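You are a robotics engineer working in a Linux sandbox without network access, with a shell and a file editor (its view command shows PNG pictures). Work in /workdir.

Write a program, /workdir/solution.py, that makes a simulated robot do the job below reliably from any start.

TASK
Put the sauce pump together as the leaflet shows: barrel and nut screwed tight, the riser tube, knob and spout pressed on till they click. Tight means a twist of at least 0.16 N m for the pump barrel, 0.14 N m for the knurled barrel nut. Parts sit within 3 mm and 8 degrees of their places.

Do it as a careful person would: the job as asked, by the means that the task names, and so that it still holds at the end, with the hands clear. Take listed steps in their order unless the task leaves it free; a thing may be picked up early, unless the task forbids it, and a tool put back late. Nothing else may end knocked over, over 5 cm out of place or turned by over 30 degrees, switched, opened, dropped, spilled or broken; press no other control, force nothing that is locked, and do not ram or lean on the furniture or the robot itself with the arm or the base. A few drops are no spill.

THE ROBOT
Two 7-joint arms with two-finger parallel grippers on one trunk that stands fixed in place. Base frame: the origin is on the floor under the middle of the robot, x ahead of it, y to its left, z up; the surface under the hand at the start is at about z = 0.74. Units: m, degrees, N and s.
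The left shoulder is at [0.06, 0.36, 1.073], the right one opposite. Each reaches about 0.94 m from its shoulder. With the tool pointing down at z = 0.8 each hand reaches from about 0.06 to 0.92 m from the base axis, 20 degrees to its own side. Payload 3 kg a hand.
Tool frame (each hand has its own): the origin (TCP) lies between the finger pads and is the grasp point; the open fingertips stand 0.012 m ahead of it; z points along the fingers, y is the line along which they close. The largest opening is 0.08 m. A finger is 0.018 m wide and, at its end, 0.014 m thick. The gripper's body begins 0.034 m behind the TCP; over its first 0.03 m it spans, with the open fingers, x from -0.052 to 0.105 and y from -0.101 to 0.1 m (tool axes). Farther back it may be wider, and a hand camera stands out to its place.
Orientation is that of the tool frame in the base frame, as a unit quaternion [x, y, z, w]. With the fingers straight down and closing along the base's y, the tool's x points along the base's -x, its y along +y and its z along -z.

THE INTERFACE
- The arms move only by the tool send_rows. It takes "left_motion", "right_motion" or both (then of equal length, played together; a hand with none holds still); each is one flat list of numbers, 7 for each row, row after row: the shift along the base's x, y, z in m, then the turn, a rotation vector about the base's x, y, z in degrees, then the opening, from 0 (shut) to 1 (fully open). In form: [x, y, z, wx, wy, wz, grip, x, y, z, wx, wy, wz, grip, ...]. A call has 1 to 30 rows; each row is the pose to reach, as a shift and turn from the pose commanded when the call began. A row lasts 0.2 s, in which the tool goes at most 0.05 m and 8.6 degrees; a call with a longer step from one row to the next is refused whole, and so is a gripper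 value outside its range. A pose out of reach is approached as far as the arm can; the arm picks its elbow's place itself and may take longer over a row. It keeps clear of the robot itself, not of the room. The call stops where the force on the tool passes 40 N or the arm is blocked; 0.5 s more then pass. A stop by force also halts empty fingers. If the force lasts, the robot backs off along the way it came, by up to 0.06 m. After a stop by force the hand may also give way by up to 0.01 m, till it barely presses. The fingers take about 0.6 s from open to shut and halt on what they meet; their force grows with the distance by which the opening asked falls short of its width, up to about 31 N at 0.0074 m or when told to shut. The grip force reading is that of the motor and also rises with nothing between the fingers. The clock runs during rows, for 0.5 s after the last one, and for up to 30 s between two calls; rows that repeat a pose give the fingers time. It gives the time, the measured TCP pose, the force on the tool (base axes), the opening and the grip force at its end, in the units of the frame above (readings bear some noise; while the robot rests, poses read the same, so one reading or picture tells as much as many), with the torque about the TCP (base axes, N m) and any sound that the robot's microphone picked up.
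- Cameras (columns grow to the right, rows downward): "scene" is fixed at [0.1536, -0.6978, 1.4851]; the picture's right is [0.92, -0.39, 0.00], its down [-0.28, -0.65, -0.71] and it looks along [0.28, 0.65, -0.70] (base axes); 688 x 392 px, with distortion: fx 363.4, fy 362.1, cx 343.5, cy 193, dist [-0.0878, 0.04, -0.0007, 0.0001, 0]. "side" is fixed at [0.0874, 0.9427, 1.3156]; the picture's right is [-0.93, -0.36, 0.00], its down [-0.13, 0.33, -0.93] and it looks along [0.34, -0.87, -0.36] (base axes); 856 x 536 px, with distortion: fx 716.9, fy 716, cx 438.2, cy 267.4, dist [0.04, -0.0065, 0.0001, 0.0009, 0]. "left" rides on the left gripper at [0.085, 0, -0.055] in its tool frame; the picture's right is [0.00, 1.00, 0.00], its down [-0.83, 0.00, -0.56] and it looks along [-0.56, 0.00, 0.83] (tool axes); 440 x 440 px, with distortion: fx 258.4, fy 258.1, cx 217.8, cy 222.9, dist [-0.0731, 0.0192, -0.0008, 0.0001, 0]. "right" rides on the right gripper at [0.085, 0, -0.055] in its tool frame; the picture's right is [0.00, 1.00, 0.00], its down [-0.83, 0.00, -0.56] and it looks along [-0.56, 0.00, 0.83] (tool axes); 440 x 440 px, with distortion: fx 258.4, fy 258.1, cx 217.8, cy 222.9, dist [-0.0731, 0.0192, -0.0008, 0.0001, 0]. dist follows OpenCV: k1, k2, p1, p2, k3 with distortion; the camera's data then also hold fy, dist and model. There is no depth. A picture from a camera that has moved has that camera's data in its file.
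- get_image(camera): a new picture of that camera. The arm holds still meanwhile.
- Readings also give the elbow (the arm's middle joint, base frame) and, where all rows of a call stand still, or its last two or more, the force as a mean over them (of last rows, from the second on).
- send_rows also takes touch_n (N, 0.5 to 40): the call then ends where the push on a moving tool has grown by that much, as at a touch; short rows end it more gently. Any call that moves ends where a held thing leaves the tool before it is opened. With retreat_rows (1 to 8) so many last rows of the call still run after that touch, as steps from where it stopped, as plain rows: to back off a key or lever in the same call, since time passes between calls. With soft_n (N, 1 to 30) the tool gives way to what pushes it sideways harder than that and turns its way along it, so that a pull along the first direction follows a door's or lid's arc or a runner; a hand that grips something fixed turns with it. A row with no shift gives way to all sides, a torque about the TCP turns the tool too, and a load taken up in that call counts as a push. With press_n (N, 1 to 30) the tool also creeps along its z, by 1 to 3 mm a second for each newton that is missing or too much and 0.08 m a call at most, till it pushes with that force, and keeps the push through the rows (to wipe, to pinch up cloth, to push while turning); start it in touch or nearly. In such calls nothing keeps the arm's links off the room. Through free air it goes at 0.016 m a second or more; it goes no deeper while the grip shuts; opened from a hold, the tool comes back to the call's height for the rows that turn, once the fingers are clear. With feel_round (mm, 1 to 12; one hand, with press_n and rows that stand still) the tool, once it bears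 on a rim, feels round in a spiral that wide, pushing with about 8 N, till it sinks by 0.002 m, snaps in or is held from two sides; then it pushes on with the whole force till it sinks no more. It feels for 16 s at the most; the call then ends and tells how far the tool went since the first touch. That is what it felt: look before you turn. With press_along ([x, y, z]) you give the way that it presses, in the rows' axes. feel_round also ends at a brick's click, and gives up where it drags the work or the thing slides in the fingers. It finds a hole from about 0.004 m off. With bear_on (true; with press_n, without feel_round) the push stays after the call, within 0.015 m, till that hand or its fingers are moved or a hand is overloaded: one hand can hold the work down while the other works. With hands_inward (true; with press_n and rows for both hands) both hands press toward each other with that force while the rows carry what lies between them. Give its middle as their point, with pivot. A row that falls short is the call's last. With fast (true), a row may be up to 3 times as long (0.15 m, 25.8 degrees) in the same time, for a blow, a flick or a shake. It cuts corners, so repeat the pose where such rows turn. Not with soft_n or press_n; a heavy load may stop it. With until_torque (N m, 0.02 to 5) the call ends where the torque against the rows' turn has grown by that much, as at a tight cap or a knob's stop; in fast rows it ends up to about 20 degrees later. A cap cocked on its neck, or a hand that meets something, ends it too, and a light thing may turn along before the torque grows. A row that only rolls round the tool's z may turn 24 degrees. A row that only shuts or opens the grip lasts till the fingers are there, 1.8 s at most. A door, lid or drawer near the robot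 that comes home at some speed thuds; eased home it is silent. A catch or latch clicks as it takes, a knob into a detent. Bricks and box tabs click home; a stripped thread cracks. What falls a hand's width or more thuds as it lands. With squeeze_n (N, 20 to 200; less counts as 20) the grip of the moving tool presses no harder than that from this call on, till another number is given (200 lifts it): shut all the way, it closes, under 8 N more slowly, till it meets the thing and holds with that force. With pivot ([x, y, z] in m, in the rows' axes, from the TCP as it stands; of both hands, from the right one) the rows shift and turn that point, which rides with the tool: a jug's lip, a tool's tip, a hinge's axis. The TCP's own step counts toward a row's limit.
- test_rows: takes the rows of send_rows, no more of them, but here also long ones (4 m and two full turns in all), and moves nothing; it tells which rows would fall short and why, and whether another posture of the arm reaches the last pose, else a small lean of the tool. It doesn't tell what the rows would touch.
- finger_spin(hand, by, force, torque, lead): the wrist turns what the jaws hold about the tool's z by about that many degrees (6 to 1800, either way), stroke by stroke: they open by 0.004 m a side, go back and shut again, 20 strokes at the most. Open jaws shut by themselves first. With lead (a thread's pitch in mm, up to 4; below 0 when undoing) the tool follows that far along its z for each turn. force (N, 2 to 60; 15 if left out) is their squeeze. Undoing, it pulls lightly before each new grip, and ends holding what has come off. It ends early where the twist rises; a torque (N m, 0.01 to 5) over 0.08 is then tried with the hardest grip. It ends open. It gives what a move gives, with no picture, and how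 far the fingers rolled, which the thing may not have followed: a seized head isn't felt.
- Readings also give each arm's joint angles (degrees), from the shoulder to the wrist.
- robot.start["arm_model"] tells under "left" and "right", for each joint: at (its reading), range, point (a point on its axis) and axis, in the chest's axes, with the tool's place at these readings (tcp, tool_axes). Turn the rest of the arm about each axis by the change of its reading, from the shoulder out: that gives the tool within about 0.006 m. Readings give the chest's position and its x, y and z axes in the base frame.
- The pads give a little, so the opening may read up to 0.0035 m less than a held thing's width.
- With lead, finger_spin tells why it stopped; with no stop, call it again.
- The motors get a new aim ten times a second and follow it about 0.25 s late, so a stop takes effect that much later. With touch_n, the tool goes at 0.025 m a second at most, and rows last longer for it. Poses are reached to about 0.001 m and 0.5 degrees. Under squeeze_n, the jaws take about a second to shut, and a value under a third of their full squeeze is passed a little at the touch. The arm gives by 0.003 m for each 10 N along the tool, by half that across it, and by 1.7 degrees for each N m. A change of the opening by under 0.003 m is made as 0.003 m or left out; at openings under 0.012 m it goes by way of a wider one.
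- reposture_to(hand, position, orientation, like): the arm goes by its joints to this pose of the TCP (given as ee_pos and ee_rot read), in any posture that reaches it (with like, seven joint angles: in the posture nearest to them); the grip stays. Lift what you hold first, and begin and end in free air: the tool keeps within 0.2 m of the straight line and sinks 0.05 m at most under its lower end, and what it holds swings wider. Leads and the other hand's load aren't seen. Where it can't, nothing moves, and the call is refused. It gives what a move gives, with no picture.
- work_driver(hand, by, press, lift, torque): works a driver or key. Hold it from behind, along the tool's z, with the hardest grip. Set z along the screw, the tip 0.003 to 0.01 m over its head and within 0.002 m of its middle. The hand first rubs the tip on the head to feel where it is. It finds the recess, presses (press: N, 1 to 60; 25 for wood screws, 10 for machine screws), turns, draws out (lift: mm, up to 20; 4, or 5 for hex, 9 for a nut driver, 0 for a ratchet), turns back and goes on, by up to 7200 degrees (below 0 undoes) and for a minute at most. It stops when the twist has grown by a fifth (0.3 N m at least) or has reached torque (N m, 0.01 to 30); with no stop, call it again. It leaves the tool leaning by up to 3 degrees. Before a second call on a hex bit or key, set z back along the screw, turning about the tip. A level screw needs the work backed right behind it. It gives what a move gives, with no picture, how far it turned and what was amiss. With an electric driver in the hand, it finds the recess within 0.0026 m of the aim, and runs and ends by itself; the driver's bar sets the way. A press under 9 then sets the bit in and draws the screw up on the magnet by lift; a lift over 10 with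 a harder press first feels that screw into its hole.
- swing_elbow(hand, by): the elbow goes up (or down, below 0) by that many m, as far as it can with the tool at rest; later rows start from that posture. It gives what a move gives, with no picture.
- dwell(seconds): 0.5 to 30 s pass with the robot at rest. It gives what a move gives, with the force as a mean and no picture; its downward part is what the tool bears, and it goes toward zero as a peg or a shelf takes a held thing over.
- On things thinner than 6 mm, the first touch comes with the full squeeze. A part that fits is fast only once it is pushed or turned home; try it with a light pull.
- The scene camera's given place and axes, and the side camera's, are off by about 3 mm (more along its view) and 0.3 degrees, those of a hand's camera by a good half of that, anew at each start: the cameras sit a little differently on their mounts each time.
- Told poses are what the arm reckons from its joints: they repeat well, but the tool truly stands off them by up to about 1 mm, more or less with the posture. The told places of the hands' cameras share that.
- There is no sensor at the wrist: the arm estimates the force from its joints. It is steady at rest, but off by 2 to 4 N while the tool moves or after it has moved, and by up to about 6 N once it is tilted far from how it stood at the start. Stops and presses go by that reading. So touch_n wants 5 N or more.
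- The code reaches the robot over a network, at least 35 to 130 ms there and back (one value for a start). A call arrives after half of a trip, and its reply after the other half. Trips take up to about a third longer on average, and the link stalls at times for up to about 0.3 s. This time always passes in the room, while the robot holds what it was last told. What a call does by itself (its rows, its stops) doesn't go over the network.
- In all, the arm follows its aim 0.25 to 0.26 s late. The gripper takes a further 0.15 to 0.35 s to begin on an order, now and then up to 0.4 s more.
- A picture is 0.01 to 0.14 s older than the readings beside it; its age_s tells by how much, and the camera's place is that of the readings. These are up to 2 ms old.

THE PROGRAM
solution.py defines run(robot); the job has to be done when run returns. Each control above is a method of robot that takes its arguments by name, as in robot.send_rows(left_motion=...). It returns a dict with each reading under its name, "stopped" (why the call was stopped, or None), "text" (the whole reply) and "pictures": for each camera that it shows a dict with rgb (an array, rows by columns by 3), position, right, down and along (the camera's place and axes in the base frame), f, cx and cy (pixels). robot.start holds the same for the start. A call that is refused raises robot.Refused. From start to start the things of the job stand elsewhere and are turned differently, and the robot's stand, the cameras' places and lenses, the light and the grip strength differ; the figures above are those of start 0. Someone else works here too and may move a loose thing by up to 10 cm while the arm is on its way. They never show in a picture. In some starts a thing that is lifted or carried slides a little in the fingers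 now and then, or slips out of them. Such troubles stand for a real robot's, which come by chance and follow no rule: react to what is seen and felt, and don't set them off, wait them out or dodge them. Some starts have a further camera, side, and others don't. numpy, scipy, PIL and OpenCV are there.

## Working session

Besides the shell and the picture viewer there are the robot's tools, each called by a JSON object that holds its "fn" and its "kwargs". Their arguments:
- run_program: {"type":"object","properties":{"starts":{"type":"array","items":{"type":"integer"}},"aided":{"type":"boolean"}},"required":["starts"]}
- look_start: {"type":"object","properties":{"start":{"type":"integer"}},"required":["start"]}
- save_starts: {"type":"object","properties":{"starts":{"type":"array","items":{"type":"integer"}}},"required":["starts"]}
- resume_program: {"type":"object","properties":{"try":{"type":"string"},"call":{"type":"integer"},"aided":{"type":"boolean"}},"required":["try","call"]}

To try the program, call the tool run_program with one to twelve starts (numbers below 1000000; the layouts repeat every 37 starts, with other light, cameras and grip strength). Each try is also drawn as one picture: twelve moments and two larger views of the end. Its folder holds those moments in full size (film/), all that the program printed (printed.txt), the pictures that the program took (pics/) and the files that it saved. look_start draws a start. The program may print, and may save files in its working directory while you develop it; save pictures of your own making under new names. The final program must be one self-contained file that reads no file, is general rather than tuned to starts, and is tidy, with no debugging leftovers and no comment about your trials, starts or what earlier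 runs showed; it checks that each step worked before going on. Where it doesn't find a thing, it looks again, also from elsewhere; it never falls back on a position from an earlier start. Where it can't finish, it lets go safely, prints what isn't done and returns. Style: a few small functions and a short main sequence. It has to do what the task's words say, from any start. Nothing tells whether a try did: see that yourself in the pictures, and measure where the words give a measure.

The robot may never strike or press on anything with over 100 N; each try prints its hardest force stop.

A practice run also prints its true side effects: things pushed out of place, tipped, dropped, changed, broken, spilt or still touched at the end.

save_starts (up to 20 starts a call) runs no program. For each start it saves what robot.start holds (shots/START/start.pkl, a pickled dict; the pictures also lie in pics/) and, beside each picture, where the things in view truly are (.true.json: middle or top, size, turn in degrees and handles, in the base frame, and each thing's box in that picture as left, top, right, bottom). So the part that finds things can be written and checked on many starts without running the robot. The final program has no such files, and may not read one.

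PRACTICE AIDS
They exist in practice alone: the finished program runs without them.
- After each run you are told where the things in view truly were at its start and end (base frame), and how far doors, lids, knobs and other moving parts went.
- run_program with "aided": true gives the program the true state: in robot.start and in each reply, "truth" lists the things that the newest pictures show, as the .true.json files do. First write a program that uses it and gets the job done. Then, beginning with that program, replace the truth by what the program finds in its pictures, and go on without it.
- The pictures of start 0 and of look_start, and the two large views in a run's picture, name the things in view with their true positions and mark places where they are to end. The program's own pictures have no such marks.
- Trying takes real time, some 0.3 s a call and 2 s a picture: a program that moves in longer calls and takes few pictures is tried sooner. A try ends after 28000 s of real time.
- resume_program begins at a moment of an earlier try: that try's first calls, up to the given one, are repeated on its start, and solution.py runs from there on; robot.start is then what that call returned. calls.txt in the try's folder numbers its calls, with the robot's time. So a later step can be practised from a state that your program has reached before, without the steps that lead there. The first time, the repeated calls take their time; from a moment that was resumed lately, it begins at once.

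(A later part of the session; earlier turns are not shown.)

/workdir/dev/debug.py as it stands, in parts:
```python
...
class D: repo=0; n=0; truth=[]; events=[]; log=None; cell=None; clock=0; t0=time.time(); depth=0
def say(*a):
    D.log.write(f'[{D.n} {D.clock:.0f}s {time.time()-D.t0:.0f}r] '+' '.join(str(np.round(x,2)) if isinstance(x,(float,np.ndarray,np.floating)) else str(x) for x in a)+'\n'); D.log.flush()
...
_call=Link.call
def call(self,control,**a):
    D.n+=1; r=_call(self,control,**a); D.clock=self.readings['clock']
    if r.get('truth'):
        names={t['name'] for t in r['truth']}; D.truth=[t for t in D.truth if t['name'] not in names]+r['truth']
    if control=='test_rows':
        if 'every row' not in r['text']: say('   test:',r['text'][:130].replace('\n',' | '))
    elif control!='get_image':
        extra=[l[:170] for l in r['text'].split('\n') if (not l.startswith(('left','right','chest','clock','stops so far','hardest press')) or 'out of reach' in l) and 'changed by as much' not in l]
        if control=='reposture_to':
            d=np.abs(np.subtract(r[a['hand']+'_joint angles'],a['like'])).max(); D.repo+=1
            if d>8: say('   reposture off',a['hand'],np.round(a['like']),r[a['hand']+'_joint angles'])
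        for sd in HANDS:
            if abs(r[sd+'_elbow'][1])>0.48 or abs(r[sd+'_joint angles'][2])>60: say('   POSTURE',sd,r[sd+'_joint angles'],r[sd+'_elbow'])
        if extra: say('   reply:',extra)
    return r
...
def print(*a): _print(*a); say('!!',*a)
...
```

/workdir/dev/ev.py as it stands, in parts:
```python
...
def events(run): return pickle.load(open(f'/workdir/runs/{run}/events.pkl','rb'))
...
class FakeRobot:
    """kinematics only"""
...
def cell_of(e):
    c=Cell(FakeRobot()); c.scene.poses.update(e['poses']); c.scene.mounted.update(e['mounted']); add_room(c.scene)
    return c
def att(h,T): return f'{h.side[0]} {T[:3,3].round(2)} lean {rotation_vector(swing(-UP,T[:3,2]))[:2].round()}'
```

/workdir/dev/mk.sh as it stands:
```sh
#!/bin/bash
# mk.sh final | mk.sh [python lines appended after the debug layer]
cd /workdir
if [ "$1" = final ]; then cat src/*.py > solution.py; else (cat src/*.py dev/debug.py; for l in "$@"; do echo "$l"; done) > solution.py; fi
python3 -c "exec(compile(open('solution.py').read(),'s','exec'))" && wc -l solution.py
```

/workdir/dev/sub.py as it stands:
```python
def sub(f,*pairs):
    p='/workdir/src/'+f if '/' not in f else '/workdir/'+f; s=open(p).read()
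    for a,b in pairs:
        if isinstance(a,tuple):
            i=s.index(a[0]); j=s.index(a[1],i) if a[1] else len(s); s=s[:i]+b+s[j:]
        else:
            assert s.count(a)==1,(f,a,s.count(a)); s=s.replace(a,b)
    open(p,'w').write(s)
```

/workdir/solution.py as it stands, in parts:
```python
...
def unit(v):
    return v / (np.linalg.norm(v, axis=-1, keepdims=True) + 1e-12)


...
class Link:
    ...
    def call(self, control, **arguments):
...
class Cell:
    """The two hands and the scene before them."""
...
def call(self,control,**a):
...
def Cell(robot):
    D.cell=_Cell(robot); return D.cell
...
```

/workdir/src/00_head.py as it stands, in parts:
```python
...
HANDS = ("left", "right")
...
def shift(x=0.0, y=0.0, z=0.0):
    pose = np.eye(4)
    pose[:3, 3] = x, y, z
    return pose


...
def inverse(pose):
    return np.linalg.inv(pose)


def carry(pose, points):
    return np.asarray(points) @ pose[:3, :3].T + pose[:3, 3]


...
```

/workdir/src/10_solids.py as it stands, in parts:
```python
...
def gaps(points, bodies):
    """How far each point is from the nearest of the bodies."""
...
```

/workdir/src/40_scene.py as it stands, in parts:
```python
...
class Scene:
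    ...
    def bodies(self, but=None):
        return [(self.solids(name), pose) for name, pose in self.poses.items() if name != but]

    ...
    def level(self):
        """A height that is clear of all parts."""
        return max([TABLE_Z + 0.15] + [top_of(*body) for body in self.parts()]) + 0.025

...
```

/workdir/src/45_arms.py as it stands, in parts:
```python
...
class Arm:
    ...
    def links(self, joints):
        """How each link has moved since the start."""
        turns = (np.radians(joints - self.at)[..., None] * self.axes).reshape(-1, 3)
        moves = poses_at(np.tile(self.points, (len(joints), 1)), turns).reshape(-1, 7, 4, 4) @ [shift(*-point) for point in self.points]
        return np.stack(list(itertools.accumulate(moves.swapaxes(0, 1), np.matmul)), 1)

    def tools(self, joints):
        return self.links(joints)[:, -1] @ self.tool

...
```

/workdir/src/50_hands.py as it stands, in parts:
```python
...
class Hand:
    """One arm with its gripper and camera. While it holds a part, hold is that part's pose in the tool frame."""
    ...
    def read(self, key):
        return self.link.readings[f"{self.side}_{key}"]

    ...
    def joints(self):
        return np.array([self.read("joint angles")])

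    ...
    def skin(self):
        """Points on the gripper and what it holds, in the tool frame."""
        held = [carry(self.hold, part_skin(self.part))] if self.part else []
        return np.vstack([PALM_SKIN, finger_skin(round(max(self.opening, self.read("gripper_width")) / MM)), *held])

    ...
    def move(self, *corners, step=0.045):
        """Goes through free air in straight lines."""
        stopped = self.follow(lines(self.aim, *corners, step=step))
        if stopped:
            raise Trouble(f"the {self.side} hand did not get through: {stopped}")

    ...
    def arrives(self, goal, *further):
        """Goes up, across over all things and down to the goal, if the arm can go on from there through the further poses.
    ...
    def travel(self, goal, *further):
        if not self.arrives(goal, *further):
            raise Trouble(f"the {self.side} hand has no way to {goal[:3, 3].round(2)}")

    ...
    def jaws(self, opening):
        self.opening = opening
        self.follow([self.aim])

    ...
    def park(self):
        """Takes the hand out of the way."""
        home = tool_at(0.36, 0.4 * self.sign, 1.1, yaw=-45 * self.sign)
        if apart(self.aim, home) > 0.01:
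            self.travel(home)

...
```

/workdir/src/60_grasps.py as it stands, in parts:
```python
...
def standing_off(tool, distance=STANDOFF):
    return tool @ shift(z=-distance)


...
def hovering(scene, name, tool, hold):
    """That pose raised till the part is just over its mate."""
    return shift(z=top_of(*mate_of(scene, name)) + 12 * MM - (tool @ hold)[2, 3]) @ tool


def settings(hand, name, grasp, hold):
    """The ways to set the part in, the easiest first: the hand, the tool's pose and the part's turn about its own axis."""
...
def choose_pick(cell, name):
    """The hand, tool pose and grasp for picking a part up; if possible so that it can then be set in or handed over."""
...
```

```bash
cd /workdir; for s in 4 8 17 28; do echo "#### $s"; grep -n -E '!!|POSTURE|reposture off|reply|end;' runs/030_start$s/log.txt | cut -c1-260 | head -40; done; sed -n '/== yellow/,$p' runs/030_start4/log.txt | cut -c1-220 | head -30
```

```text
#### 4
55:[83 195s 314r]    reply: ['the left tool went since the first touch: [-0.0001, 0.0005, -0.0161]', 'stopped in row 3 (left hand): it sank and bears again, or is held from two sides; the commanded pose is now the measured one']
81:[124 305s 450r]    reply: ['stopped in row 12 (right hand): the torque grew by the amount asked; the commanded pose is now the measured one']
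88:[142 364s 532r]    reply: ['stopped in row 4 (right hand): the torque grew by the amount asked; the commanded pose is now the measured one']
112:[195 462s 649r]    reply: ['heard: snap']
192:[317 726s 963r]    reply: ['stopped in row 12 (right hand): the torque grew by the amount asked; the commanded pose is now the measured one']
205:[342 796s 1072r]    reply: ['stopped in row 15 (right hand): the torque grew by the amount asked; the commanded pose is now the measured one']
208:[347 808s 1092r]    reply: ['stopped in row 4 (right hand): the torque grew by the amount asked; the commanded pose is now the measured one']
221:[369 853s 1146r] !! Trying again: the robot refused reposture_to: it found no way there; nothing moved.
222:[370 853s 1147r] !! Trying again: the robot refused reposture_to: it found no way there; nothing moved.
223:[371 853s 1148r] !! Trying again: the robot refused reposture_to: it found no way there; nothing moved.
224:[372 853s 1149r] !! Trying again: the robot refused reposture_to: it found no way there; nothing moved.
225:[373 853s 1149r] !! Trying again: the robot refused reposture_to: it found no way there; nothing moved.
226:[374 853s 1150r] !! Trying again: the robot refused reposture_to: it found no way there; nothing moved.
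227:[374 853s 1150r] !! Stopped: the yellow collar is not in its place after 6 tries. Not done: yellow collar, green collar, knob, spout
228:[375 853s 1153r] !! While clearing away: the robot refused reposture_to: it found no way there; nothing moved.
229:[375 853s 1153r] end; repostures 11
#### 8
86:[147 358s 516r]    reply: ['stopped in row 16 (left hand): the torque grew by the amount asked; the commanded pose is now the measured one']
109:[188 445s 628r]    reply: ['the right tool went since the first touch: [0.0008, -0.0027, -0.0009]']
111:[192 449s 635r]    reply: ['heard: snap']
181:[293 653s 872r]    reply: ['stopped in row 20 (right hand): the torque grew by the amount asked; the commanded pose is now the measured one']
188:[306 694s 938r]    reply: ['stopped in row 19 (right hand): the torque grew by the amount asked; the commanded pose is now the measured one']
195:[319 737s 1005r]    reply: ['stopped in row 21 (right hand): the torque grew by the amount asked; the commanded pose is now the measured one']
200:[328 764s 1047r]    reply: ['stopped in row 14 (right hand): the torque grew by the amount asked; the commanded pose is now the measured one']
203:[333 774s 1062r]    reply: ['stopped in row 2 (right hand): the torque grew by the amount asked; the commanded pose is now the measured one']
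206:[338 781s 1074r]    reply: ['stopped in row 2 (right hand): the torque grew by the amount asked; the commanded pose is now the measured one']
209:[343 789s 1087r]    reply: ['stopped in row 2 (right hand): the torque grew by the amount asked; the commanded pose is now the measured one']
212:[348 797s 1102r]    reply: ['stopped in row 2 (right hand): the torque grew by the amount asked; the commanded pose is now the measured one']
234:[377 856s 1175r]    reposture off right [ -1.  18.  30. 142. 157. -23. 111.] [13.8, 15.4, 20.8, 134.0, 102.3, 10.3, 53.8]
235:[377 856s 1175r]    reply: ['stopped (right hand): the force on the tool passed its limit at 40 N (the readings are from after the stop); the commanded pose is now the measured one']
236:[377 856s 1175r] !! Trying again: the right arm did not get through: stopped (right hand): the force on the tool passed its limit at 40 N (the readings are from after the stop); the commanded pose is now the measured one.
264:[434 964s 1305r]    reply: ['heard: snap']
288:[475 1043s 1404r]    reply: ['the left tool went since the first touch: [0.0039, 0.0019, -0.008]', 'stopped in row 3 (left hand): it sank and bears again, or is held from two sides; the commanded pose is now the measured one']
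292:[477 1046s 1409r] !! Trying again: the spout did not go home; it stayed 10 mm above its place.
298:[500 1085s 1476r]    reply: ['heard: snap']
304:[505 1093s 1488r] !! The pump is assembled.
305:[506 1096s 1490r] end; repostures 24
#### 17
55:[86 195s 314r]    reply: ['the left tool went since the first touch: [-0.0005, 0.0008, -0.0161]', 'stopped in row 3 (left hand): it sank and bears again, or is held from two sides; the commanded pose is now the measured one']
87:[148 357s 524r]    reply: ['stopped in row 15 (left hand): the torque grew by the amount asked; the commanded pose is now the measured one']
104:[180 410s 590r]    reply: ['heard: snap']
184:[301 689s 939r]    reply: ['stopped in row 19 (right hand): the torque grew by the amount asked; the commanded pose is now the measured one']
191:[314 728s 997r]    reply: ['stopped in row 15 (right hand): the torque grew by the amount asked; the commanded pose is now the measured one']
194:[319 738s 1013r]    reply: ['stopped in row 2 (right hand): the torque grew by the amount asked; the commanded pose is now the measured one']
197:[324 746s 1025r]    reply: ['stopped in row 2 (right hand): the torque grew by the amount asked; the commanded pose is now the measured one']
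242:[386 873s 1180r]    reply: ['heard: thud', 'stopped in row 5 (right hand): the held thing left the tool; the commanded pose is now the measured one']
243:[386 873s 1180r] !! Trying again: the knob left the right hand.
257:[423 937s 1257r]    reply: ['heard: snap']
264:[429 945s 1265r]    reposture off right [ -2.  -2.   0. 135.   0.  47. -95.] [14.4, -2.5, -16.0, 135.5, -1.1, 46.7, -94.2]
282:[462 1009s 1347r]    reply: ['the left tool went since the first touch: [-0.003, -0.0002, -0.0108]', 'stopped in row 3 (left hand): it sank and bears again, or is held from two sides; the commanded pose is now the measured one']
284:[470 1017s 1367r]    reply: ['heard: snap']
290:[475 1024s 1376r] !! The pump is assembled.
291:[476 1028s 1379r] end; repostures 11
#### 28
55:[85 194s 311r]    reply: ['the left tool went since the first touch: [-0.0003, 0.0014, -0.0162]', 'stopped in row 3 (left hand): it sank and bears again, or is held from two sides; the commanded pose is now the measured one']
87:[142 353s 514r]    reply: ['stopped in row 17 (left hand): the torque grew by the amount asked; the commanded pose is now the measured one']
104:[177 412s 580r]    reply: ['heard: snap']
160:[265 600s 818r]    reply: ['the right tool went since the first touch: [0.002, 0.0005, -0.0006]']
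171:[275 622s 842r] !! Trying again: the nut is not where it was.
193:[313 719s 944r]    reply: ['stopped in row 15 (left hand): the torque grew by the amount asked; the commanded pose is now the measured one']
210:[346 807s 1089r]    reply: ['stopped in row 8 (left hand): the torque grew by the amount asked; the commanded pose is now the measured one']
219:[363 852s 1167r]    reply: ['stopped in row 6 (left hand): the torque grew by the amount asked; the commanded pose is now the measured one']
268:[443 1006s 1352r]    reply: ['heard: snap']
292:[481 1078s 1441r]    reply: ['the left tool went since the first touch: [-0.0005, 0.0002, -0.0085]', 'stopped in row 3 (left hand): it sank and bears again, or is held from two sides; the commanded pose is now the measured one']
294:[488 1085s 1459r]    reply: ['heard: snap']
300:[493 1092s 1468r] !! The pump is assembled.
301:[494 1095s 1471r] end; repostures 13
[353 820s 1109r] == yellow collar
[357 830s 1120r]  find yellow collar 0.04 share 0.7 err [-0.1  0.  -0.7] tilt 42.3/41
[357 830s 1121r]  pick yellow collar right [ 0.485 -0.278  0.761] lean [ -0. -42.] yaw -1 final cost 0.67 crowd 3.73
[361 842s 1131r]   refine pick yellow collar 3 share 0.71 err [-0.1  0.  -0.5] tilt 41.1/41
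[361 842s 1131r]   refine pick yellow collar 1 share 0.67 err [-0.1  0.1 -0.4] tilt 41.0/41
[364 848s 1135r]   creep left 0.06 z 761.6 calls 1 F [1.0, 2.1, 1.3]
[365 849s 1136r]   jaws 0.0 -> 29.2 Mz -0.1 -0.09
[367 851s 1139r]   hold yellow collar share 0.56 moved(tool) [-1.44  0.02 -0.04] turned 0.24 err [ 1.3  0.2 -0.3] tilt 42.1/42
[369 853s 1146r] !! Trying again: the robot refused reposture_to: it found no way there; nothing moved.
[370 853s 1147r] !! Trying again: the robot refused reposture_to: it found no way there; nothing moved.
[371 853s 1148r] !! Trying again: the robot refused reposture_to: it found no way there; nothing moved.
[372 853s 1149r] !! Trying again: the robot refused reposture_to: it found no way there; nothing moved.
[373 853s 1149r] !! Trying again: the robot refused reposture_to: it found no way there; nothing moved.
[374 853s 1150r] !! Trying again: the robot refused reposture_to: it found no way there; nothing moved.
[374 853s 1150r] !! Stopped: the yellow collar is not in its place after 6 tries. Not done: yellow collar, green collar, knob, spout
[375 853s 1153r] !! While clearing away: the robot refused reposture_to: it found no way there; nothing moved.
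[375 853s 1153r] end; repostures 11
```

```bash
cd /workdir && sed -n '170,240p' runs/030_start8/log.txt | cut -c1-230; tail -12 runs/030_start4/calls.txt; ls runs/030_start4 | head -30
```

```text
[279 618s 820r]   creep left 0.27 z 770.6 calls 1 F [-0.4, 0.9, -0.3]
[280 620s 823r]   jaws 0.0 -> 49.3 Mz 0.09 0.11
[282 621s 826r]   hold nut share 0.38 moved(tool) [-0.66 -0.06  0.02] turned 1.22 err [ 0.5  0.2 -0.9] tilt 1.3/0
[284 625s 831r]   hold nut share 0.36 moved(tool) [-0.15 -0.04 -0.25] turned 0.43 err [ 0.6  0.2 -0.7] tilt 0.3/1
[284 625s 832r]   fit measure_block block share 0.55 moved [0.44 0.71 0.7 ] err [-0.3 -0.6  0.1] tilt 0.0/0 yaw 0.2
[287 633s 843r]   creep left -0.4 z 902.7 calls 1 F [0.4, 0.5, -1.7]
[287 633s 843r]   lowered True right [0.498 0.005 0.903] lean [-2.  1.] yaw 65 [44, 18, -4, 122, 1, 42, -25]
[288 634s 844r]   jaws 55.6 -> 55.2 Mz -0.01 0.06
[289 635s 847r]  stroke nut right [0.494 0.008 0.876] lean [-22. -38.] yaw 150 24 camz 0.69 [[ 53.  18.   0. 125. -62.  51. -50.]]
[291 646s 854r]   creep left -0.3 z 875.8 calls 1 F [0.5, -1.0, -0.6]
[292 648s 858r]   jaws 0.0 -> 49.6 Mz -0.14 -0.04
[293 653s 872r]    reply: ['stopped in row 20 (right hand): the torque grew by the amount asked; the commanded pose is now the measured one']
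[295 656s 879r]   jaws 58.6 -> 58.6 Mz 0.03 0.02
[297 663s 885r]   jaws 0.0 -> 49.3 Mz 0.01 0.07
[299 669s 899r]   jaws 58.6 -> 58.3 Mz 0.05 0.08
[301 676s 906r]   jaws 0.0 -> 49.6 Mz -0.04 0.04
[303 682s 918r]   jaws 58.6 -> 58.6 Mz 0.18 0.04
[305 689s 925r]   jaws 0.0 -> 49.3 Mz -0.11 -0.08
[306 694s 938r]    reply: ['stopped in row 19 (right hand): the torque grew by the amount asked; the commanded pose is now the measured one']
[308 697s 944r]   jaws 58.6 -> 58.3 Mz -0.03 -0.01
[310 704s 950r]   jaws 0.0 -> 49.3 Mz 0.03 0.05
[312 712s 966r]   jaws 58.6 -> 58.3 Mz 0.1 0.08
[314 718s 973r]   jaws 0.0 -> 49.6 Mz -0.04 0.1
[316 725s 986r]   jaws 58.6 -> 58.6 Mz 0.18 0.13
[318 732s 993r]   jaws 0.0 -> 49.6 Mz 0.0 -0.01
[319 737s 1005r]    reply: ['stopped in row 21 (right hand): the torque grew by the amount asked; the commanded pose is now the measured one']
[321 740s 1012r]   jaws 58.6 -> 58.6 Mz 0.11 0.11
[323 748s 1019r]   jaws 0.0 -> 49.3 Mz 0.02 0.14
[325 754s 1032r]   jaws 58.6 -> 58.3 Mz 0.07 0.08
[327 761s 1038r]   jaws 0.0 -> 49.6 Mz -0.02 0.05
[328 764s 1047r]    reply: ['stopped in row 14 (right hand): the torque grew by the amount asked; the commanded pose is now the measured one']
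[330 768s 1054r]   jaws 58.6 -> 58.3 Mz 0.05 -0.07
[332 773s 1060r]   jaws 0.0 -> 49.6 Mz -0.01 0.05
[333 774s 1062r]    reply: ['stopped in row 2 (right hand): the torque grew by the amount asked; the commanded pose is now the measured one']
[335 777s 1069r]   jaws 58.6 -> 58.3 Mz 0.18 -0.02
[337 780s 1072r]   jaws 0.0 -> 49.6 Mz -0.04 0.06
[338 781s 1074r]    reply: ['stopped in row 2 (right hand): the torque grew by the amount asked; the commanded pose is now the measured one']
[340 785s 1081r]   jaws 58.6 -> 58.3 Mz 0.18 -0.02
[342 788s 1085r]   jaws 0.0 -> 49.3 Mz 0.17 0.23
[343 789s 1087r]    reply: ['stopped in row 2 (right hand): the torque grew by the amount asked; the commanded pose is now the measured one']
[345 792s 1095r]   jaws 58.6 -> 58.3 Mz 0.15 -0.07
[347 796s 1099r]   jaws 0.0 -> 49.3 Mz 0.03 0.09
[348 797s 1102r]    reply: ['stopped in row 2 (right hand): the torque grew by the amount asked; the commanded pose is now the measured one']
[350 800s 1109r]   jaws 58.6 -> 58.3 Mz 0.12 -0.14
[354 807s 1115r]   fit measure_block block share 0.37 moved [-1.32  2.34 -0.53] err [ 0.8  0.8 -0.4] tilt 0.0/0 yaw 1.2
[354 807s 1115r]   sits nut share 0.42 off [ 0.04 -0.69 -0.62] err [ 0.7  0.2 -1.1] tilt 0.0/0
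[354 807s 1115r]  done nut err [ 0.7  0.9 -0.4] tilt 0.0/0
[354 807s 1115r] == yellow collar
[358 816s 1125r]  find yellow collar 0.04 share 0.76 err [-0.1 -0.7 -0.1] tilt 0.0/0
[358 816s 1128r]  pick yellow collar right [ 0.499 -0.247  0.769] lean [ 0. -0.] yaw 58 final cost 0.67 crowd 4.54
[360 826s 1134r]   refine pick yellow collar 3 share 0.73 err [ 0.  -0.7  0. ] tilt 0.0/0
[360 826s 1134r]   refine pick yellow collar 1 share 0.69 err [ 0.5 -0.2 -0.4] tilt 0.0/0
[363 830s 1138r]   creep left 0.2 z 769.7 calls 1 F [-0.3, -0.3, 0.6]
[364 832s 1140r]   jaws 0.0 -> 29.1 Mz 0.14 0.14
[366 833s 1142r]   hold yellow collar share 0.45 moved(tool) [-1.22 -0.04  0.62] turned 0.41 err [ 0.3  0.  -1.1] tilt 0.7/0
[368 838s 1148r]   hold yellow collar share 0.49 moved(tool) [-0.84 -0.    0.65] turned 0.01 err [ 0.4  1.2 -1.2] tilt 0.2/1
[368 838s 1148r]   fit measure_block block share 0.52 moved [-0.61 -0.6  -0.14] err [-0.2  0.2 -0.6] tilt 0.0/0 yaw 0.4
[371 845s 1162r]   creep left -0.23 z 902.2 calls 1 F [1.0, 0.0, 0.3]
[371 845s 1162r]   lowered True right [0.496 0.007 0.902] lean [-0.  0.] yaw 75 [30, 17, 10, 123, -5, 40, -32]
[372 847s 1164r]   jaws 35.4 -> 35.0 Mz -0.09 -0.08
[375 850s 1167r]   fit measure_block block share 0.51 moved [ 0.34 -0.12  0.23] err [ 0.   0.  -0.3] tilt 0.0/0 yaw 0.1
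[375 850s 1167r]   sits yellow collar share 0.63 off [ 0.47 -0.7  -0.82] err [-0.1 -0.6 -1.2] tilt 0.0/0
[375 850s 1167r]  done yellow collar err [-0.6  0.1 -0.3] tilt 0.0/0
[375 850s 1167r] == green collar
[377 856s 1175r]    reposture off right [ -1.  18.  30. 142. 157. -23. 111.] [13.8, 15.4, 20.8, 134.0, 102.3, 10.3, 53.8]
[377 856s 1175r]    reply: ['stopped (right hand): the force on the tool passed its limit at 40 N (the readings are from after the stop); the commanded pose is now the measured one']
[377 856s 1175r] !! Trying again: the right arm did not get through: stopped (right hand): the force on the tool passed its limit at 40 N (the readings are from after the stop); the commanded pose is now the measured one.
[383 874s 1191r]  find green collar 0.04 share 0.6 err [-0.2  0.4 -1.4] tilt 33.6/35
[383 874s 1195r]  pick green collar left [ 0.334 -0.241  0.76 ] lean [ -0. -34.] yaw 179 final cost 0.67 crowd 3.64
[387 886s 1205r]   refine pick green collar 3 share 0.53 err [-0.9  0.2 -1.5] tilt 33.3/35
[387 886s 1205r]   refine pick green collar 1 share 0.67 err [-1.3  0.1 -1.6] tilt 32.1/35
357 829.7 s get_image
358 835.2 s send_rows
359 840.6 s reposture_to
360 842.5 s send_rows
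361 842.6 s get_image
362 843.7 s send_rows
363 844.7 s send_rows
364 847.6 s send_rows
365 848.8 s send_rows
366 850.7 s send_rows
367 850.8 s get_image
368 853.3 s send_rows
calls.txt
events.pkl
film
film.png
log.txt
pics
printed.txt
solution.py
state_149.pkl
state_200.pkl
state_22.pkl
state_228.pkl
state_251.pkl
state_273.pkl
state_353.pkl
state_44.pkl
state_64.pkl
state_87.pkl
```

View /workdir/runs/030_start4/film.png

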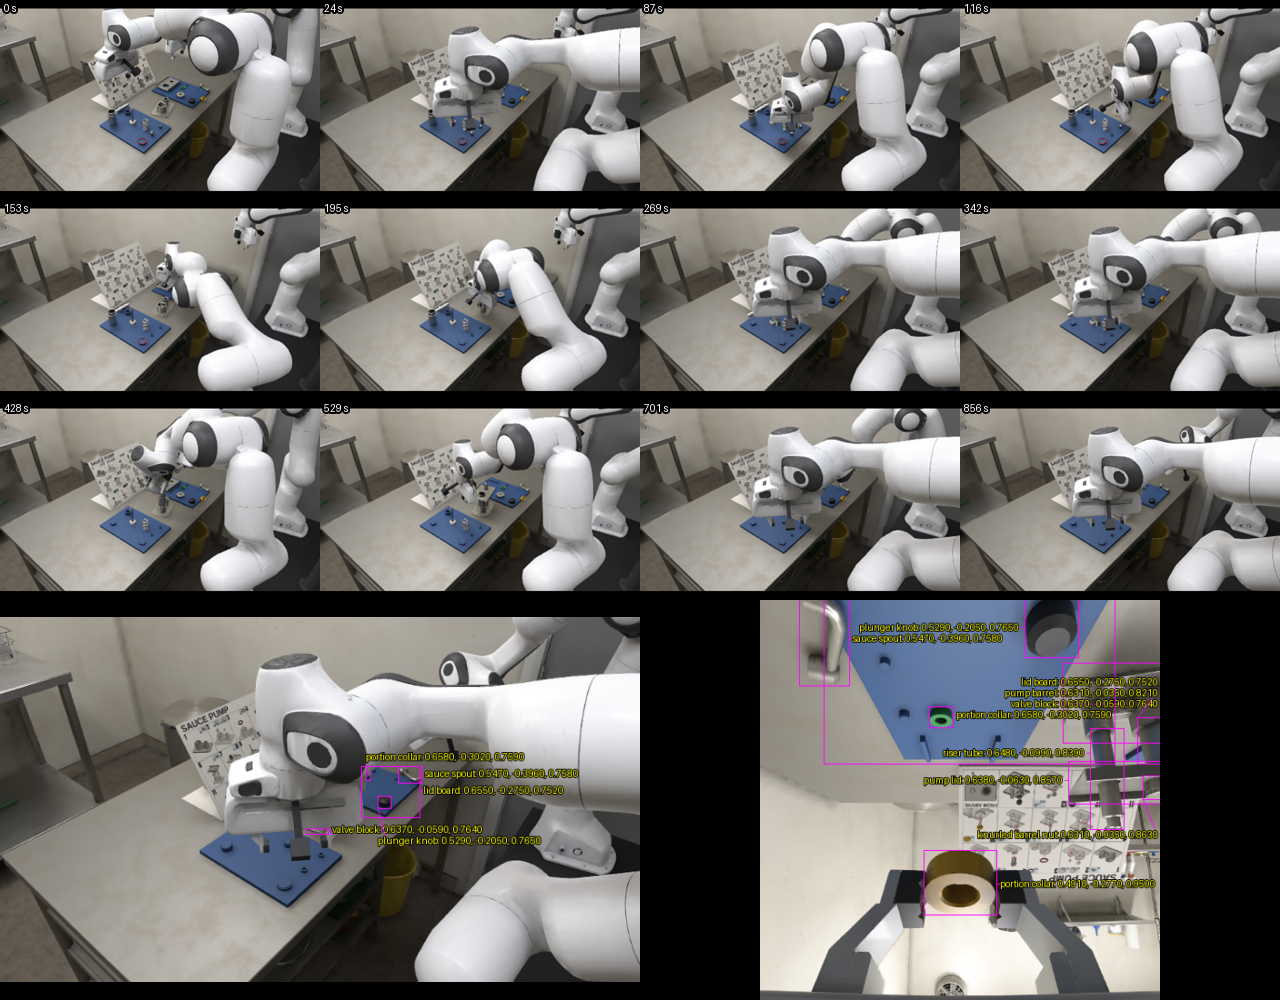

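```bash
cd /workdir && cat > /tmp/a.py <<'E'
exec(open('dev/ev.py').read())
ev=events('030_start8')
e=[e for e in ev if e['n']<=376][-1]
c=cell_of(e); h=c.hands[1]
print(h.arm.limits)
q=np.array([[13.8, 15.4, 20.8, 134.0, 102.3, 10.3, 53.8]])
T=h.arm.tools(q)[0]; print(T.round(3)); 
print('gap',gaps(carry(T,h.skin()),c.scene.bodies()).min(), c.scene.level())
L=h.arm.links(q)[0]; print([carry(l,p).round(3) for l,p in zip(L,h.arm.points)])
print(h.arm.points.round(3),h.arm.axes.round(2))
print(e['pics'][-1][3].round(3))
print(c.scene.poses['green collar'].round(3))
E
python3 /tmp/a.py; sed -n '370,380p' runs/030_start8/calls.txt; head -3 runs/030_start8/calls.txt; ls runs/030_start8/film
```

```text
[[-164.  -99. -164.    6. -164.  -33. -209.]
 [ 164.   99.  164.  174.  164.  179.  119.]]
[[ 0.409  0.857  0.314  0.521]
 [ 0.686 -0.516  0.514 -0.086]
 [ 0.602  0.005 -0.798  0.878]
 [ 0.     0.     0.     1.   ]]
gap -0.00016956161968378208 0.95715799512962
[array([ 0.06 , -0.36 ,  1.073]), array([ 0.06 , -0.36 ,  1.073]), array([ 0.141, -0.34 ,  1.378]), array([ 0.207, -0.294,  1.357]), array([ 0.417, -0.12 ,  1.074]), array([ 0.417, -0.12 ,  1.074]), array([ 0.49 , -0.137,  0.958])]
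[[ 0.06  -0.36   1.073]
 [ 0.06  -0.36   1.073]
 [ 0.045 -0.36   1.389]
 [ 0.127 -0.355  1.392]
 [ 0.505 -0.333  1.285]
 [ 0.505 -0.333  1.285]
 [ 0.592 -0.328  1.178]] [[ 0.    0.    1.  ]
 [-0.03  1.    0.  ]
 [-0.05 -0.    1.  ]
 [-0.06  1.   -0.  ]
 [ 0.88  0.05 -0.47]
 [-0.06  1.    0.  ]
 [ 0.    0.   -1.  ]]
[[-0.083 -0.997 -0.001  0.496]
 [-0.997  0.083  0.001  0.007]
 [-0.001  0.001 -1.     0.943]
 [ 0.     0.     0.     1.   ]]
[[ 0.021  0.771 -0.636  0.344]
 [-1.     0.014 -0.016 -0.241]
 [-0.004  0.636  0.771  0.747]
 [ 0.     0.     0.     1.   ]]
370 839.8 s send_rows
371 845.4 s send_rows
372 846.6 s send_rows
373 847.7 s send_rows
374 849.8 s send_rows
375 849.8 s get_image
376 853.0 s send_rows
377 856.2 s reposture_to
378 862.5 s send_rows
379 867.4 s reposture_to
380 867.5 s get_image
1 1.8 s reposture_to
2 1.9 s get_image
3 4.1 s send_rows
00_0s.png
01_37s.png
02_94s.png
03_146s.png
04_184s.png
05_260s.png
06_340s.png
07_469s.png
08_588s.png
09_807s.png
10_943s.png
11_1096s.png
```

```bash
cd /workdir && cat dev/plan.py; cat > /tmp/a.py <<'E'
exec(open('dev/ev.py').read())
ev=events('030_start4')
e=[e for e in ev if e['kind']=='refine' and e['name']=='yellow collar'][-1]
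c=cell_of(e); R=c.link.robot
for h in c.hands: h.park()
name='yellow collar'
hand,tool,grasp=choose_pick(c,name)
hand.opening=grasp.ready; hand.travel(standing_off(tool),tool); hand.move(tool); print(hand.joints.round())
R.held={hand.side:grasp.width}; hand.jaws(0); hand.part,hand.grasp,hand.hold=name,grasp,inverse(grasp.pose); del c.scene.poses[name]
hand.move(shift(z=.05)@hand.aim)
o=Hand.reposture
def rp(s,goal,j):
    print('from',s.joints.round(),'to',j.round(),s.aim[:3,3].round(3),goal[:3,3].round(3))
    print(s.arm.tools(np.linspace(s.joints[0],j,11))[:,:3,3].round(3)); o(s,goal,j)
Hand.reposture=rp
for _,tool,spin in settings(hand,name,hand.grasp,hand.hold):
    print(att(hand,tool),hand.arrives(hovering(c.scene,name,tool,hand.hold),tool)); break
E
python3 /tmp/a.py
```

```text
exec(open('/workdir/dev/ev.py').read())
import time
VERB=sys.argv[1]=='m'
Hand.check_grip=lambda h:None
def dry(run,verbose):
    f=sorted(glob.glob(f'/workdir/runs/{run}/state_*.pkl'),key=lambda f:int(f.split('_')[-1][:-4]))[0]
    c=cell_of(pickle.load(open(f,'rb'))); s=c.scene; R=c.link.robot; out=[]
    for e in events(run):
        if e['kind']=='find' and e['span']<0.1 and e['result'][1]>0.36 and e['name'] not in ('barrel',) and apart(e['result'][0],s.poses.get(e['name'],np.eye(4)))<0.02: s.poses[e['name']]=e['result'][0]
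    for n in PLACES:
        t=time.time(); R.log=[]; msg=''
        try:
            if n not in s.poses: raise Trouble('not found')
            h,tool,g=choose_pick(c,n); h.opening=g.ready; c.use(h).travel(standing_off(tool),tool); h.move(tool)
            h.part,h.grasp,h.hold,h.opening=n,g,inverse(g.pose),g.shut; del s.poses[n]; h.move(shift(z=0.05)@h.aim); msg+='' if VERB and n in SCREWED else f'{att(h,tool)} c{g.cost:.1f} w{g.width*1000:.0f}'
            if not g.final:
                k=h.other; g=meet(c,h); T=h.aim@h.hold@g.pose; k.opening=g.ready; k.travel(standing_off(T,0.1),T); k.move(T); msg+=f' meet {att(h,h.aim)} {att(k,T)}'
                k.part,k.grasp,k.hold=n,g,inverse(g.pose); h.part=None; h.move(standing_off(h.aim,0.08)); h=c.use(k)
            for _,tool,spin in settings(h,n,h.grasp,h.hold):
                if h.arrives(hovering(s,n,tool,h.hold),tool): break
            else: raise Trouble('cannot set')
            h.move(tool); h.part=None; s.poses[n]=s.place(n); h.move(shift(z=0.03)@h.aim)
            if n in SCREWED:
                h,st=choose_stroke(c,n,(HANDLES[n][0].width+9)*MM); c.use(h).travel(*strokes_ahead(st)); h.move(st[0]); msg+=f' stroke {att(h,st[0])} {len(st)} {h.joints.round()}'
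                for _ in range(3): h.follow(st[1:-2]); h.follow(st[-3::-1])
                msg+=f' {h.joints.round()}'; h.move(standing_off(h.aim))
        except Trouble as tr: msg+=f' !!!! {tr}'
        for h in c.hands: h.part=None
        s.mounted[n]=inverse(s.poses['block'])@s.place(n); s.poses.pop(n,None)
        awk=[l for l in R.log if l[0]=='awkward']
        if verbose or '!!!!' in msg or awk or n in ('barrel','nut') and VERB: out.append(f'  {n} {msg} repo {len(R.log)-len(awk)} {time.time()-t:.1f}s {[(a[1][0],a[2].astype(int).tolist(),a[3]) for a in awk[:1]]}')
    return f'{run} t={R.t:.0f}\n'+'\n'.join(out)
if __name__=='__main__':
    import multiprocessing as mp
    v=sys.argv[1]=='v'; runs=sys.argv[2:]
    with mp.Pool(2) as P:
        for o in P.starmap(dry,[(r,v) for r in runs]): print(o)
[[ -21.   26.   28.  147. -158.   35. -202.]]
from [[ -25.  -11.   32.  148. -147.    1. -204.]] to [ 30.  23.  -0.  99.   0.  58. -46.] [ 0.485 -0.278  0.957] [ 0.63  -0.035  0.994]
[[ 0.485 -0.278  0.957]
 [ 0.536 -0.244  0.987]
 [ 0.582 -0.22   1.015]
 [ 0.619 -0.205  1.037]
 [ 0.649 -0.196  1.05 ]
 [ 0.668 -0.186  1.053]
 [ 0.679 -0.174  1.048]
 [ 0.679 -0.154  1.036]
 [ 0.671 -0.125  1.02 ]
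 [ 0.654 -0.085  1.005]
 [ 0.63  -0.035  0.994]]
r [ 0.63 -0.04  0.9 ] lean [ 0. -0.] True
```

```bash
cd /workdir && cat > /tmp/x.py <<'E'

def run(robot):
    cell=Cell(robot); L,h=cell.hands
    def go(h,q):
        q=np.array(q,float); T=h.arm.tools(q[None])[0]; t0=cell.link.readings['clock']
        path=h.arm.tools(np.linspace(h.joints[0],q,21))[:,:3,3]; a,b=path[0],path[-1]
        dev=np.linalg.norm(np.cross(path-a,unit(b-a)),axis=1).max(); sink=min(a[2],b[2])-path[:,2].min()
        try:
            r=cell.link.call("reposture_to",hand=h.side,like=q.tolist(),position=T[:3,3].tolist(),orientation=Rotation.from_matrix(T[:3,:3]).as_quat().tolist())
            print('ok',q.round(),h.joints.round(),f'dev {dev:.2f} sink {sink:.2f} t {r["clock"]-t0:.1f}',[l for l in r['text'].split('\n') if not l.startswith(('left','right','chest','clock'))]); return True
        except Trouble as t: print('NO',q.round(),f'dev {dev:.2f} sink {sink:.2f}',str(t)[-40:]); return False
    go(L,[30,-10,0,135,0,55,60])
    A=np.array([-25,-11,32,148,-147,1,-204.]); B=np.array([30,23,0,99,0,58,-46.])
    go(h,A); go(h,B)
    for s in (0.25,0.5,0.75,1): go(h,A+(B-A)*s)
    go(h,A)
    for s in (0.5,1): go(h,A+(B-A)*s)
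    A=np.array([30,10,10,120,-5,45,-32.]); B=np.array([-1,-5,30,142,157,-23,111.])
    go(h,A); go(h,B); go(h,A)
E
cat src/*.py /tmp/x.py > solution.py
```

```text
(no output)
```

{"fn": "run_program", "kwargs": {"starts": [4], "aided": true}}

```text
start 4: the program ran to its end; ended at 36 s after 13 calls; force stops 0; side effects: none; picture: runs/031_start4/film.png
truly, at the start (base frame, m): valve block middle [0.638, -0.059, 0.764], turned -74.0 degrees; large valve ball middle [0.54, 0.165, 0.771], turned -90.0 degrees; small valve ball middle [0.54, 0.095, 0.767], turned -90.0 degrees; barrel seal middle [0.545, 0.233, 0.764], turned -90.0 degrees; pump lid middle [0.755, -0.275, 0.772], turned -90.0 degrees; return spring middle [0.598, 0.145, 0.78], turned -108.0 degrees; plunger middle [0.68, 0.155, 0.807], turned 121.0 degrees; portion collar middle [0.492, -0.278, 0.754], turned 96.0 degrees; portion collar middle [0.658, -0.302, 0.759], turned 177.0 degrees; pump barrel middle [0.755, 0.225, 0.798], turned -90.0 degrees; riser tube middle [0.811, 0.132, 0.767], turned 70.0 degrees; knurled barrel nut middle [0.619, -0.215, 0.762], turned -102.0 degrees; plunger knob middle [0.529, -0.205, 0.765], turned 93.0 degrees; sauce spout middle [0.547, -0.396, 0.758], turned -25.0 degrees; lid board middle [0.655, -0.275, 0.752], turned -90.0 degrees; barrel board middle [0.655, 0.165, 0.757], turned -90.0 degrees
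truly, at the end (base frame, m): valve block middle [0.638, -0.059, 0.764], turned -74.0 degrees; large valve ball middle [0.54, 0.165, 0.771], turned -90.0 degrees; small valve ball middle [0.54, 0.095, 0.767], turned -90.0 degrees; barrel seal middle [0.545, 0.233, 0.764], turned -90.0 degrees; pump lid middle [0.755, -0.275, 0.772], turned -90.0 degrees; return spring middle [0.598, 0.145, 0.78], turned -108.0 degrees; plunger middle [0.68, 0.155, 0.807], turned 121.0 degrees; portion collar middle [0.492, -0.278, 0.754], turned 96.0 degrees; portion collar middle [0.658, -0.302, 0.759], turned 177.0 degrees; pump barrel middle [0.755, 0.225, 0.798], turned -90.0 degrees; riser tube middle [0.811, 0.132, 0.767], turned 70.0 degrees; knurled barrel nut middle [0.619, -0.215, 0.762], turned -102.0 degrees; plunger knob middle [0.529, -0.205, 0.765], turned 93.0 degrees; sauce spout middle [0.547, -0.396, 0.758], turned -25.0 degrees; lid board middle [0.655, -0.275, 0.752], turned -90.0 degrees; barrel board middle [0.655, 0.165, 0.757], turned -90.0 degrees
ok [ 30. -10.   0. 135.   0.  55.  60.] [[ 29. -10.   1. 135.   0.  55.  60.]] dev 0.01 sink 0.00 t 2.0 []
ok [ -25.  -11.   32.  148. -147.    1. -204.] [[ -26.  -11.   33.  148. -148.    1. -203.]] dev 0.08 sink 0.00 t 5.9 []
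ok [ 30.  23.   0.  99.   0.  58. -46.] [[ 29.  23.   2.  99.  -1.  58. -45.]] dev 0.13 sink 0.00 t 4.6 []
ok [ -11.   -2.   24.  136. -110.   15. -164.] [[   4.   -2.    9.  136. -110.   16. -165.]] dev 0.08 sink 0.00 t 3.6 []
ok [   2.    6.   16.  124.  -74.   30. -125.] [[   6.    6.   12.  124.  -73.   29. -126.]] dev 0.00 sink 0.00 t 1.7 []
ok [ 16.  14.   8. 111. -37.  44. -86.] [[ 16.  14.   8. 111. -37.  44. -85.]] dev 0.01 sink 0.00 t 1.9 []
ok [ 30.  23.   0.  99.   0.  58. -46.] [[ 29.  23.   1.  99.  -0.  58. -46.]] dev 0.01 sink 0.00 t 1.9 []
ok [ -25.  -11.   32.  148. -147.    1. -204.] [[ -24.  -11.   30.  148. -145.    1. -206.]] dev 0.13 sink 0.00 t 4.6 []
ok [   2.    6.   16.  124.  -74.   30. -125.] [[  -1.    6.   19.  124.  -74.   30. -125.]] dev 0.01 sink 0.00 t 2.7 []
ok [ 30.  23.   0.  99.   0.  58. -46.] [[ 29.  23.   1.  99.  -0.  58. -46.]] dev 0.02 sink 0.00 t 2.7 []
NO [ 30.  10.  10. 120.  -5.  45. -32.] dev 0.00 sink 0.00 to: it found no way there; nothing moved
ok [ -1.  -5.  30. 142. 157. -23. 111.] [[ -1.  -5.  30. 142. 156. -23. 112.]] dev 0.08 sink 0.00 t 4.6 []
NO [ 30.  10.  10. 120.  -5.  45. -32.] dev 0.11 sink 0.00 to: it found no way there; nothing moved
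```

```bash
cd /workdir && cat > /tmp/a.py <<'E'
exec(open('dev/ev.py').read())
c=Cell(FakeRobot()); L,h=c.hands
for q in ([30,10,10,120,-5,45,-32.],[30,23,0,99,0,58,-46.],[-1,-5,30,142,157,-23,111.]):
    q=np.array([q]); T=h.arm.tools(q)[0]; print(T[:3,3].round(3),Rotation.from_matrix(T[:3,:3]).as_quat().round(3)); print([carry(l,p).round(2) for l,p in zip(h.arm.links(q)[0],h.arm.points)])
q=np.array([[29,-10,1,135,0,55,60.]]); print(L.arm.tools(q)[0].round(2))
print(L.arm.axes.round(2))
E
python3 /tmp/a.py
```

```text
[0.516 0.014 0.989] [-0.609  0.792 -0.014  0.046]
[array([ 0.06, -0.36,  1.07]), array([ 0.06, -0.36,  1.07]), array([ 0.11, -0.33,  1.38]), array([ 0.17, -0.28,  1.37]), array([ 0.43, -0.05,  1.19]), array([ 0.43, -0.05,  1.19]), array([0.51, 0.01, 1.09])]
[ 0.629 -0.031  0.991] [-0.616  0.788 -0.     0.   ]
[array([ 0.06, -0.36,  1.07]), array([ 0.06, -0.36,  1.07]), array([ 0.17, -0.3 ,  1.36]), array([ 0.23, -0.26,  1.33]), array([ 0.55, -0.08,  1.2 ]), array([ 0.55, -0.08,  1.2 ]), array([ 0.63, -0.03,  1.09])]
[ 0.419 -0.239  0.953] [ 0.839 -0.503  0.176 -0.107]
[array([ 0.06, -0.36,  1.07]), array([ 0.06, -0.36,  1.07]), array([ 0.03, -0.36,  1.39]), array([ 0.1 , -0.32,  1.39]), array([ 0.39, -0.17,  1.17]), array([ 0.39, -0.17,  1.17]), array([ 0.38, -0.24,  1.04])]
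[[-0.87 -0.5   0.    0.47]
 [-0.5   0.87  0.    0.12]
 [-0.    0.   -1.    1.04]
 [ 0.    0.    0.    1.  ]]
[[ 0.    0.   -1.  ]
 [ 0.26  0.97  0.  ]
 [ 0.23 -0.06 -0.97]
 [ 0.37  0.93  0.03]
 [-0.76  0.28  0.58]
 [ 0.35  0.94  0.  ]
 [ 0.   -0.    1.  ]]
```

View /workdir/runs/031_start4/film.png

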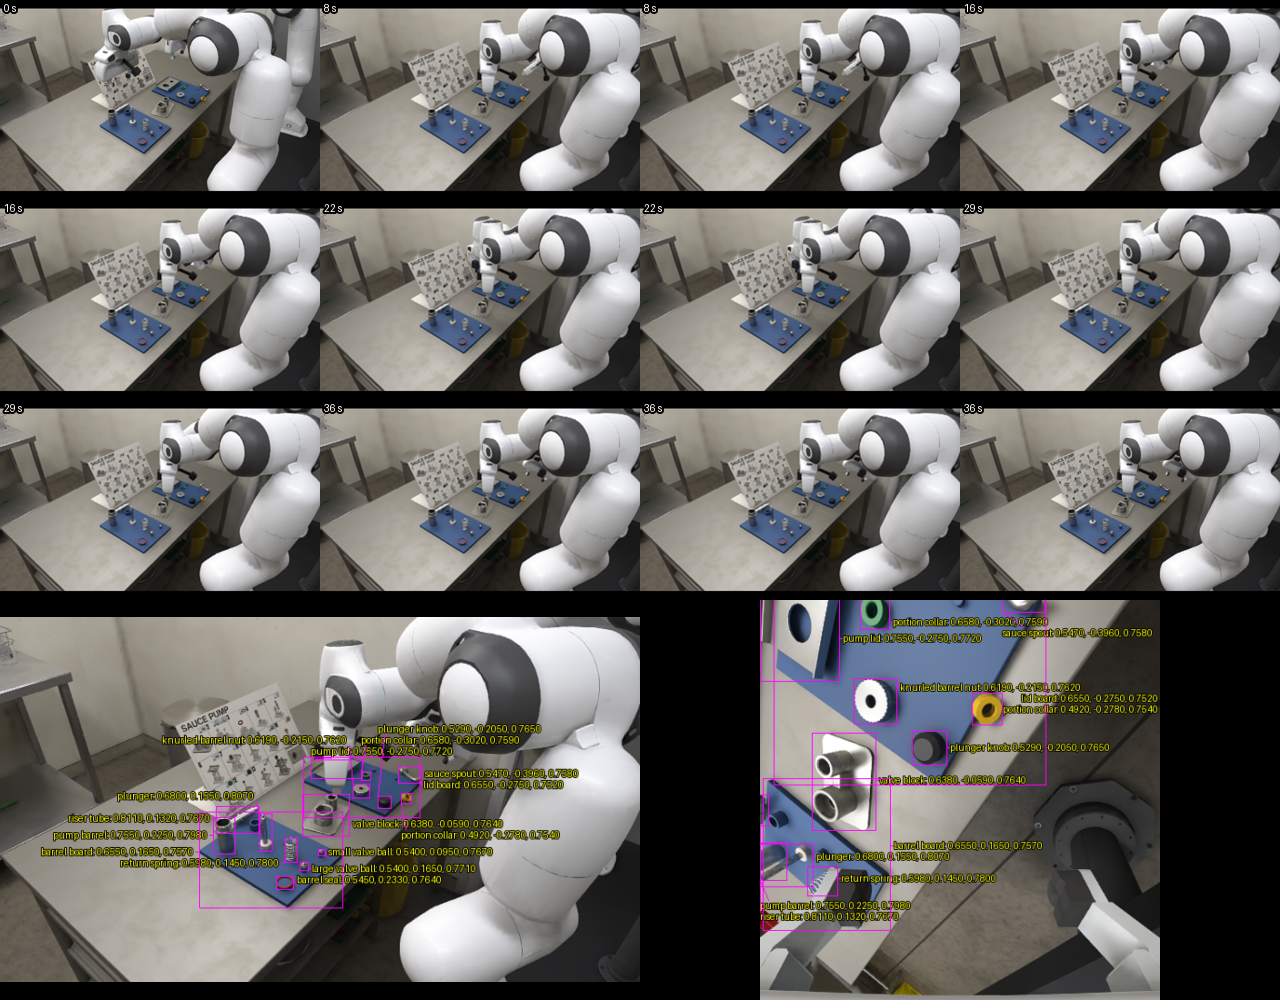

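```bash
cd /workdir && python3 - <<'E'
exec(open('dev/sub.py').read())
sub('dev/debug.py',("    D.n+=1; r=_call(self,control,**a); D.clock","""    D.n+=1
    try: r=_call(self,control,**a)
    except Trouble:
        D.n-=1; say('   REFUSED',control,{k:np.round(v,3).tolist() for k,v in a.items() if k in('like','position','orientation')},[self.readings[s+'_joint angles'] for s in HANDS]); raise
    D.clock"""))
E
dev/mk.sh "RESUME=('030_start4',353)" "ONLY=['yellow collar']" "TRIES=1"
```

```text
1766 solution.py
```

{"fn": "run_program", "kwargs": {"starts": [4], "aided": true}}

```text
start 4: the program ran to its end; ended at 38 s after 18 calls; force stops 0; side effects: sp yellow is still touched; picture: runs/032_start4/film.png
truly, at the start (base frame, m): valve block middle [0.638, -0.059, 0.764], turned -74.0 degrees; large valve ball middle [0.54, 0.165, 0.771], turned -90.0 degrees; small valve ball middle [0.54, 0.095, 0.767], turned -90.0 degrees; barrel seal middle [0.545, 0.233, 0.764], turned -90.0 degrees; pump lid middle [0.755, -0.275, 0.772], turned -90.0 degrees; return spring middle [0.598, 0.145, 0.78], turned -108.0 degrees; plunger middle [0.68, 0.155, 0.807], turned 121.0 degrees; portion collar middle [0.492, -0.278, 0.754], turned 96.0 degrees; portion collar middle [0.658, -0.302, 0.759], turned 177.0 degrees; pump barrel middle [0.755, 0.225, 0.798], turned -90.0 degrees; riser tube middle [0.811, 0.132, 0.767], turned 70.0 degrees; knurled barrel nut middle [0.619, -0.215, 0.762], turned -102.0 degrees; plunger knob middle [0.529, -0.205, 0.765], turned 93.0 degrees; sauce spout middle [0.547, -0.396, 0.758], turned -25.0 degrees; lid board middle [0.655, -0.275, 0.752], turned -90.0 degrees; barrel board middle [0.655, 0.165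, 0.757], turned -90.0 degrees
truly, at the end (base frame, m): valve block middle [0.638, -0.059, 0.764], turned -74.0 degrees; large valve ball middle [0.54, 0.165, 0.771], turned -90.0 degrees; small valve ball middle [0.54, 0.095, 0.767], turned -90.0 degrees; barrel seal middle [0.545, 0.233, 0.764], turned -90.0 degrees; pump lid middle [0.755, -0.275, 0.772], turned -90.0 degrees; return spring middle [0.598, 0.145, 0.78], turned -108.0 degrees; plunger middle [0.68, 0.155, 0.807], turned 121.0 degrees; portion collar middle [0.492, -0.278, 0.904], turned 96.0 degrees; portion collar middle [0.658, -0.302, 0.759], turned 177.0 degrees; pump barrel middle [0.755, 0.225, 0.798], turned -90.0 degrees; riser tube middle [0.811, 0.132, 0.767], turned 70.0 degrees; knurled barrel nut middle [0.619, -0.215, 0.762], turned -102.0 degrees; plunger knob middle [0.529, -0.205, 0.765], turned 93.0 degrees; sauce spout middle [0.547, -0.396, 0.758], turned -25.0 degrees; lid board middle [0.655, -0.275, 0.752], turned -90.0 degrees
Trying again: the robot refused reposture_to: it found no way there; nothing moved.
Stopped: the yellow collar is not in its place after 1 tries. Not done: yellow collar, green collar, knob, spout
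While clearing away: the robot refused reposture_to: it found no way there; nothing moved.
```

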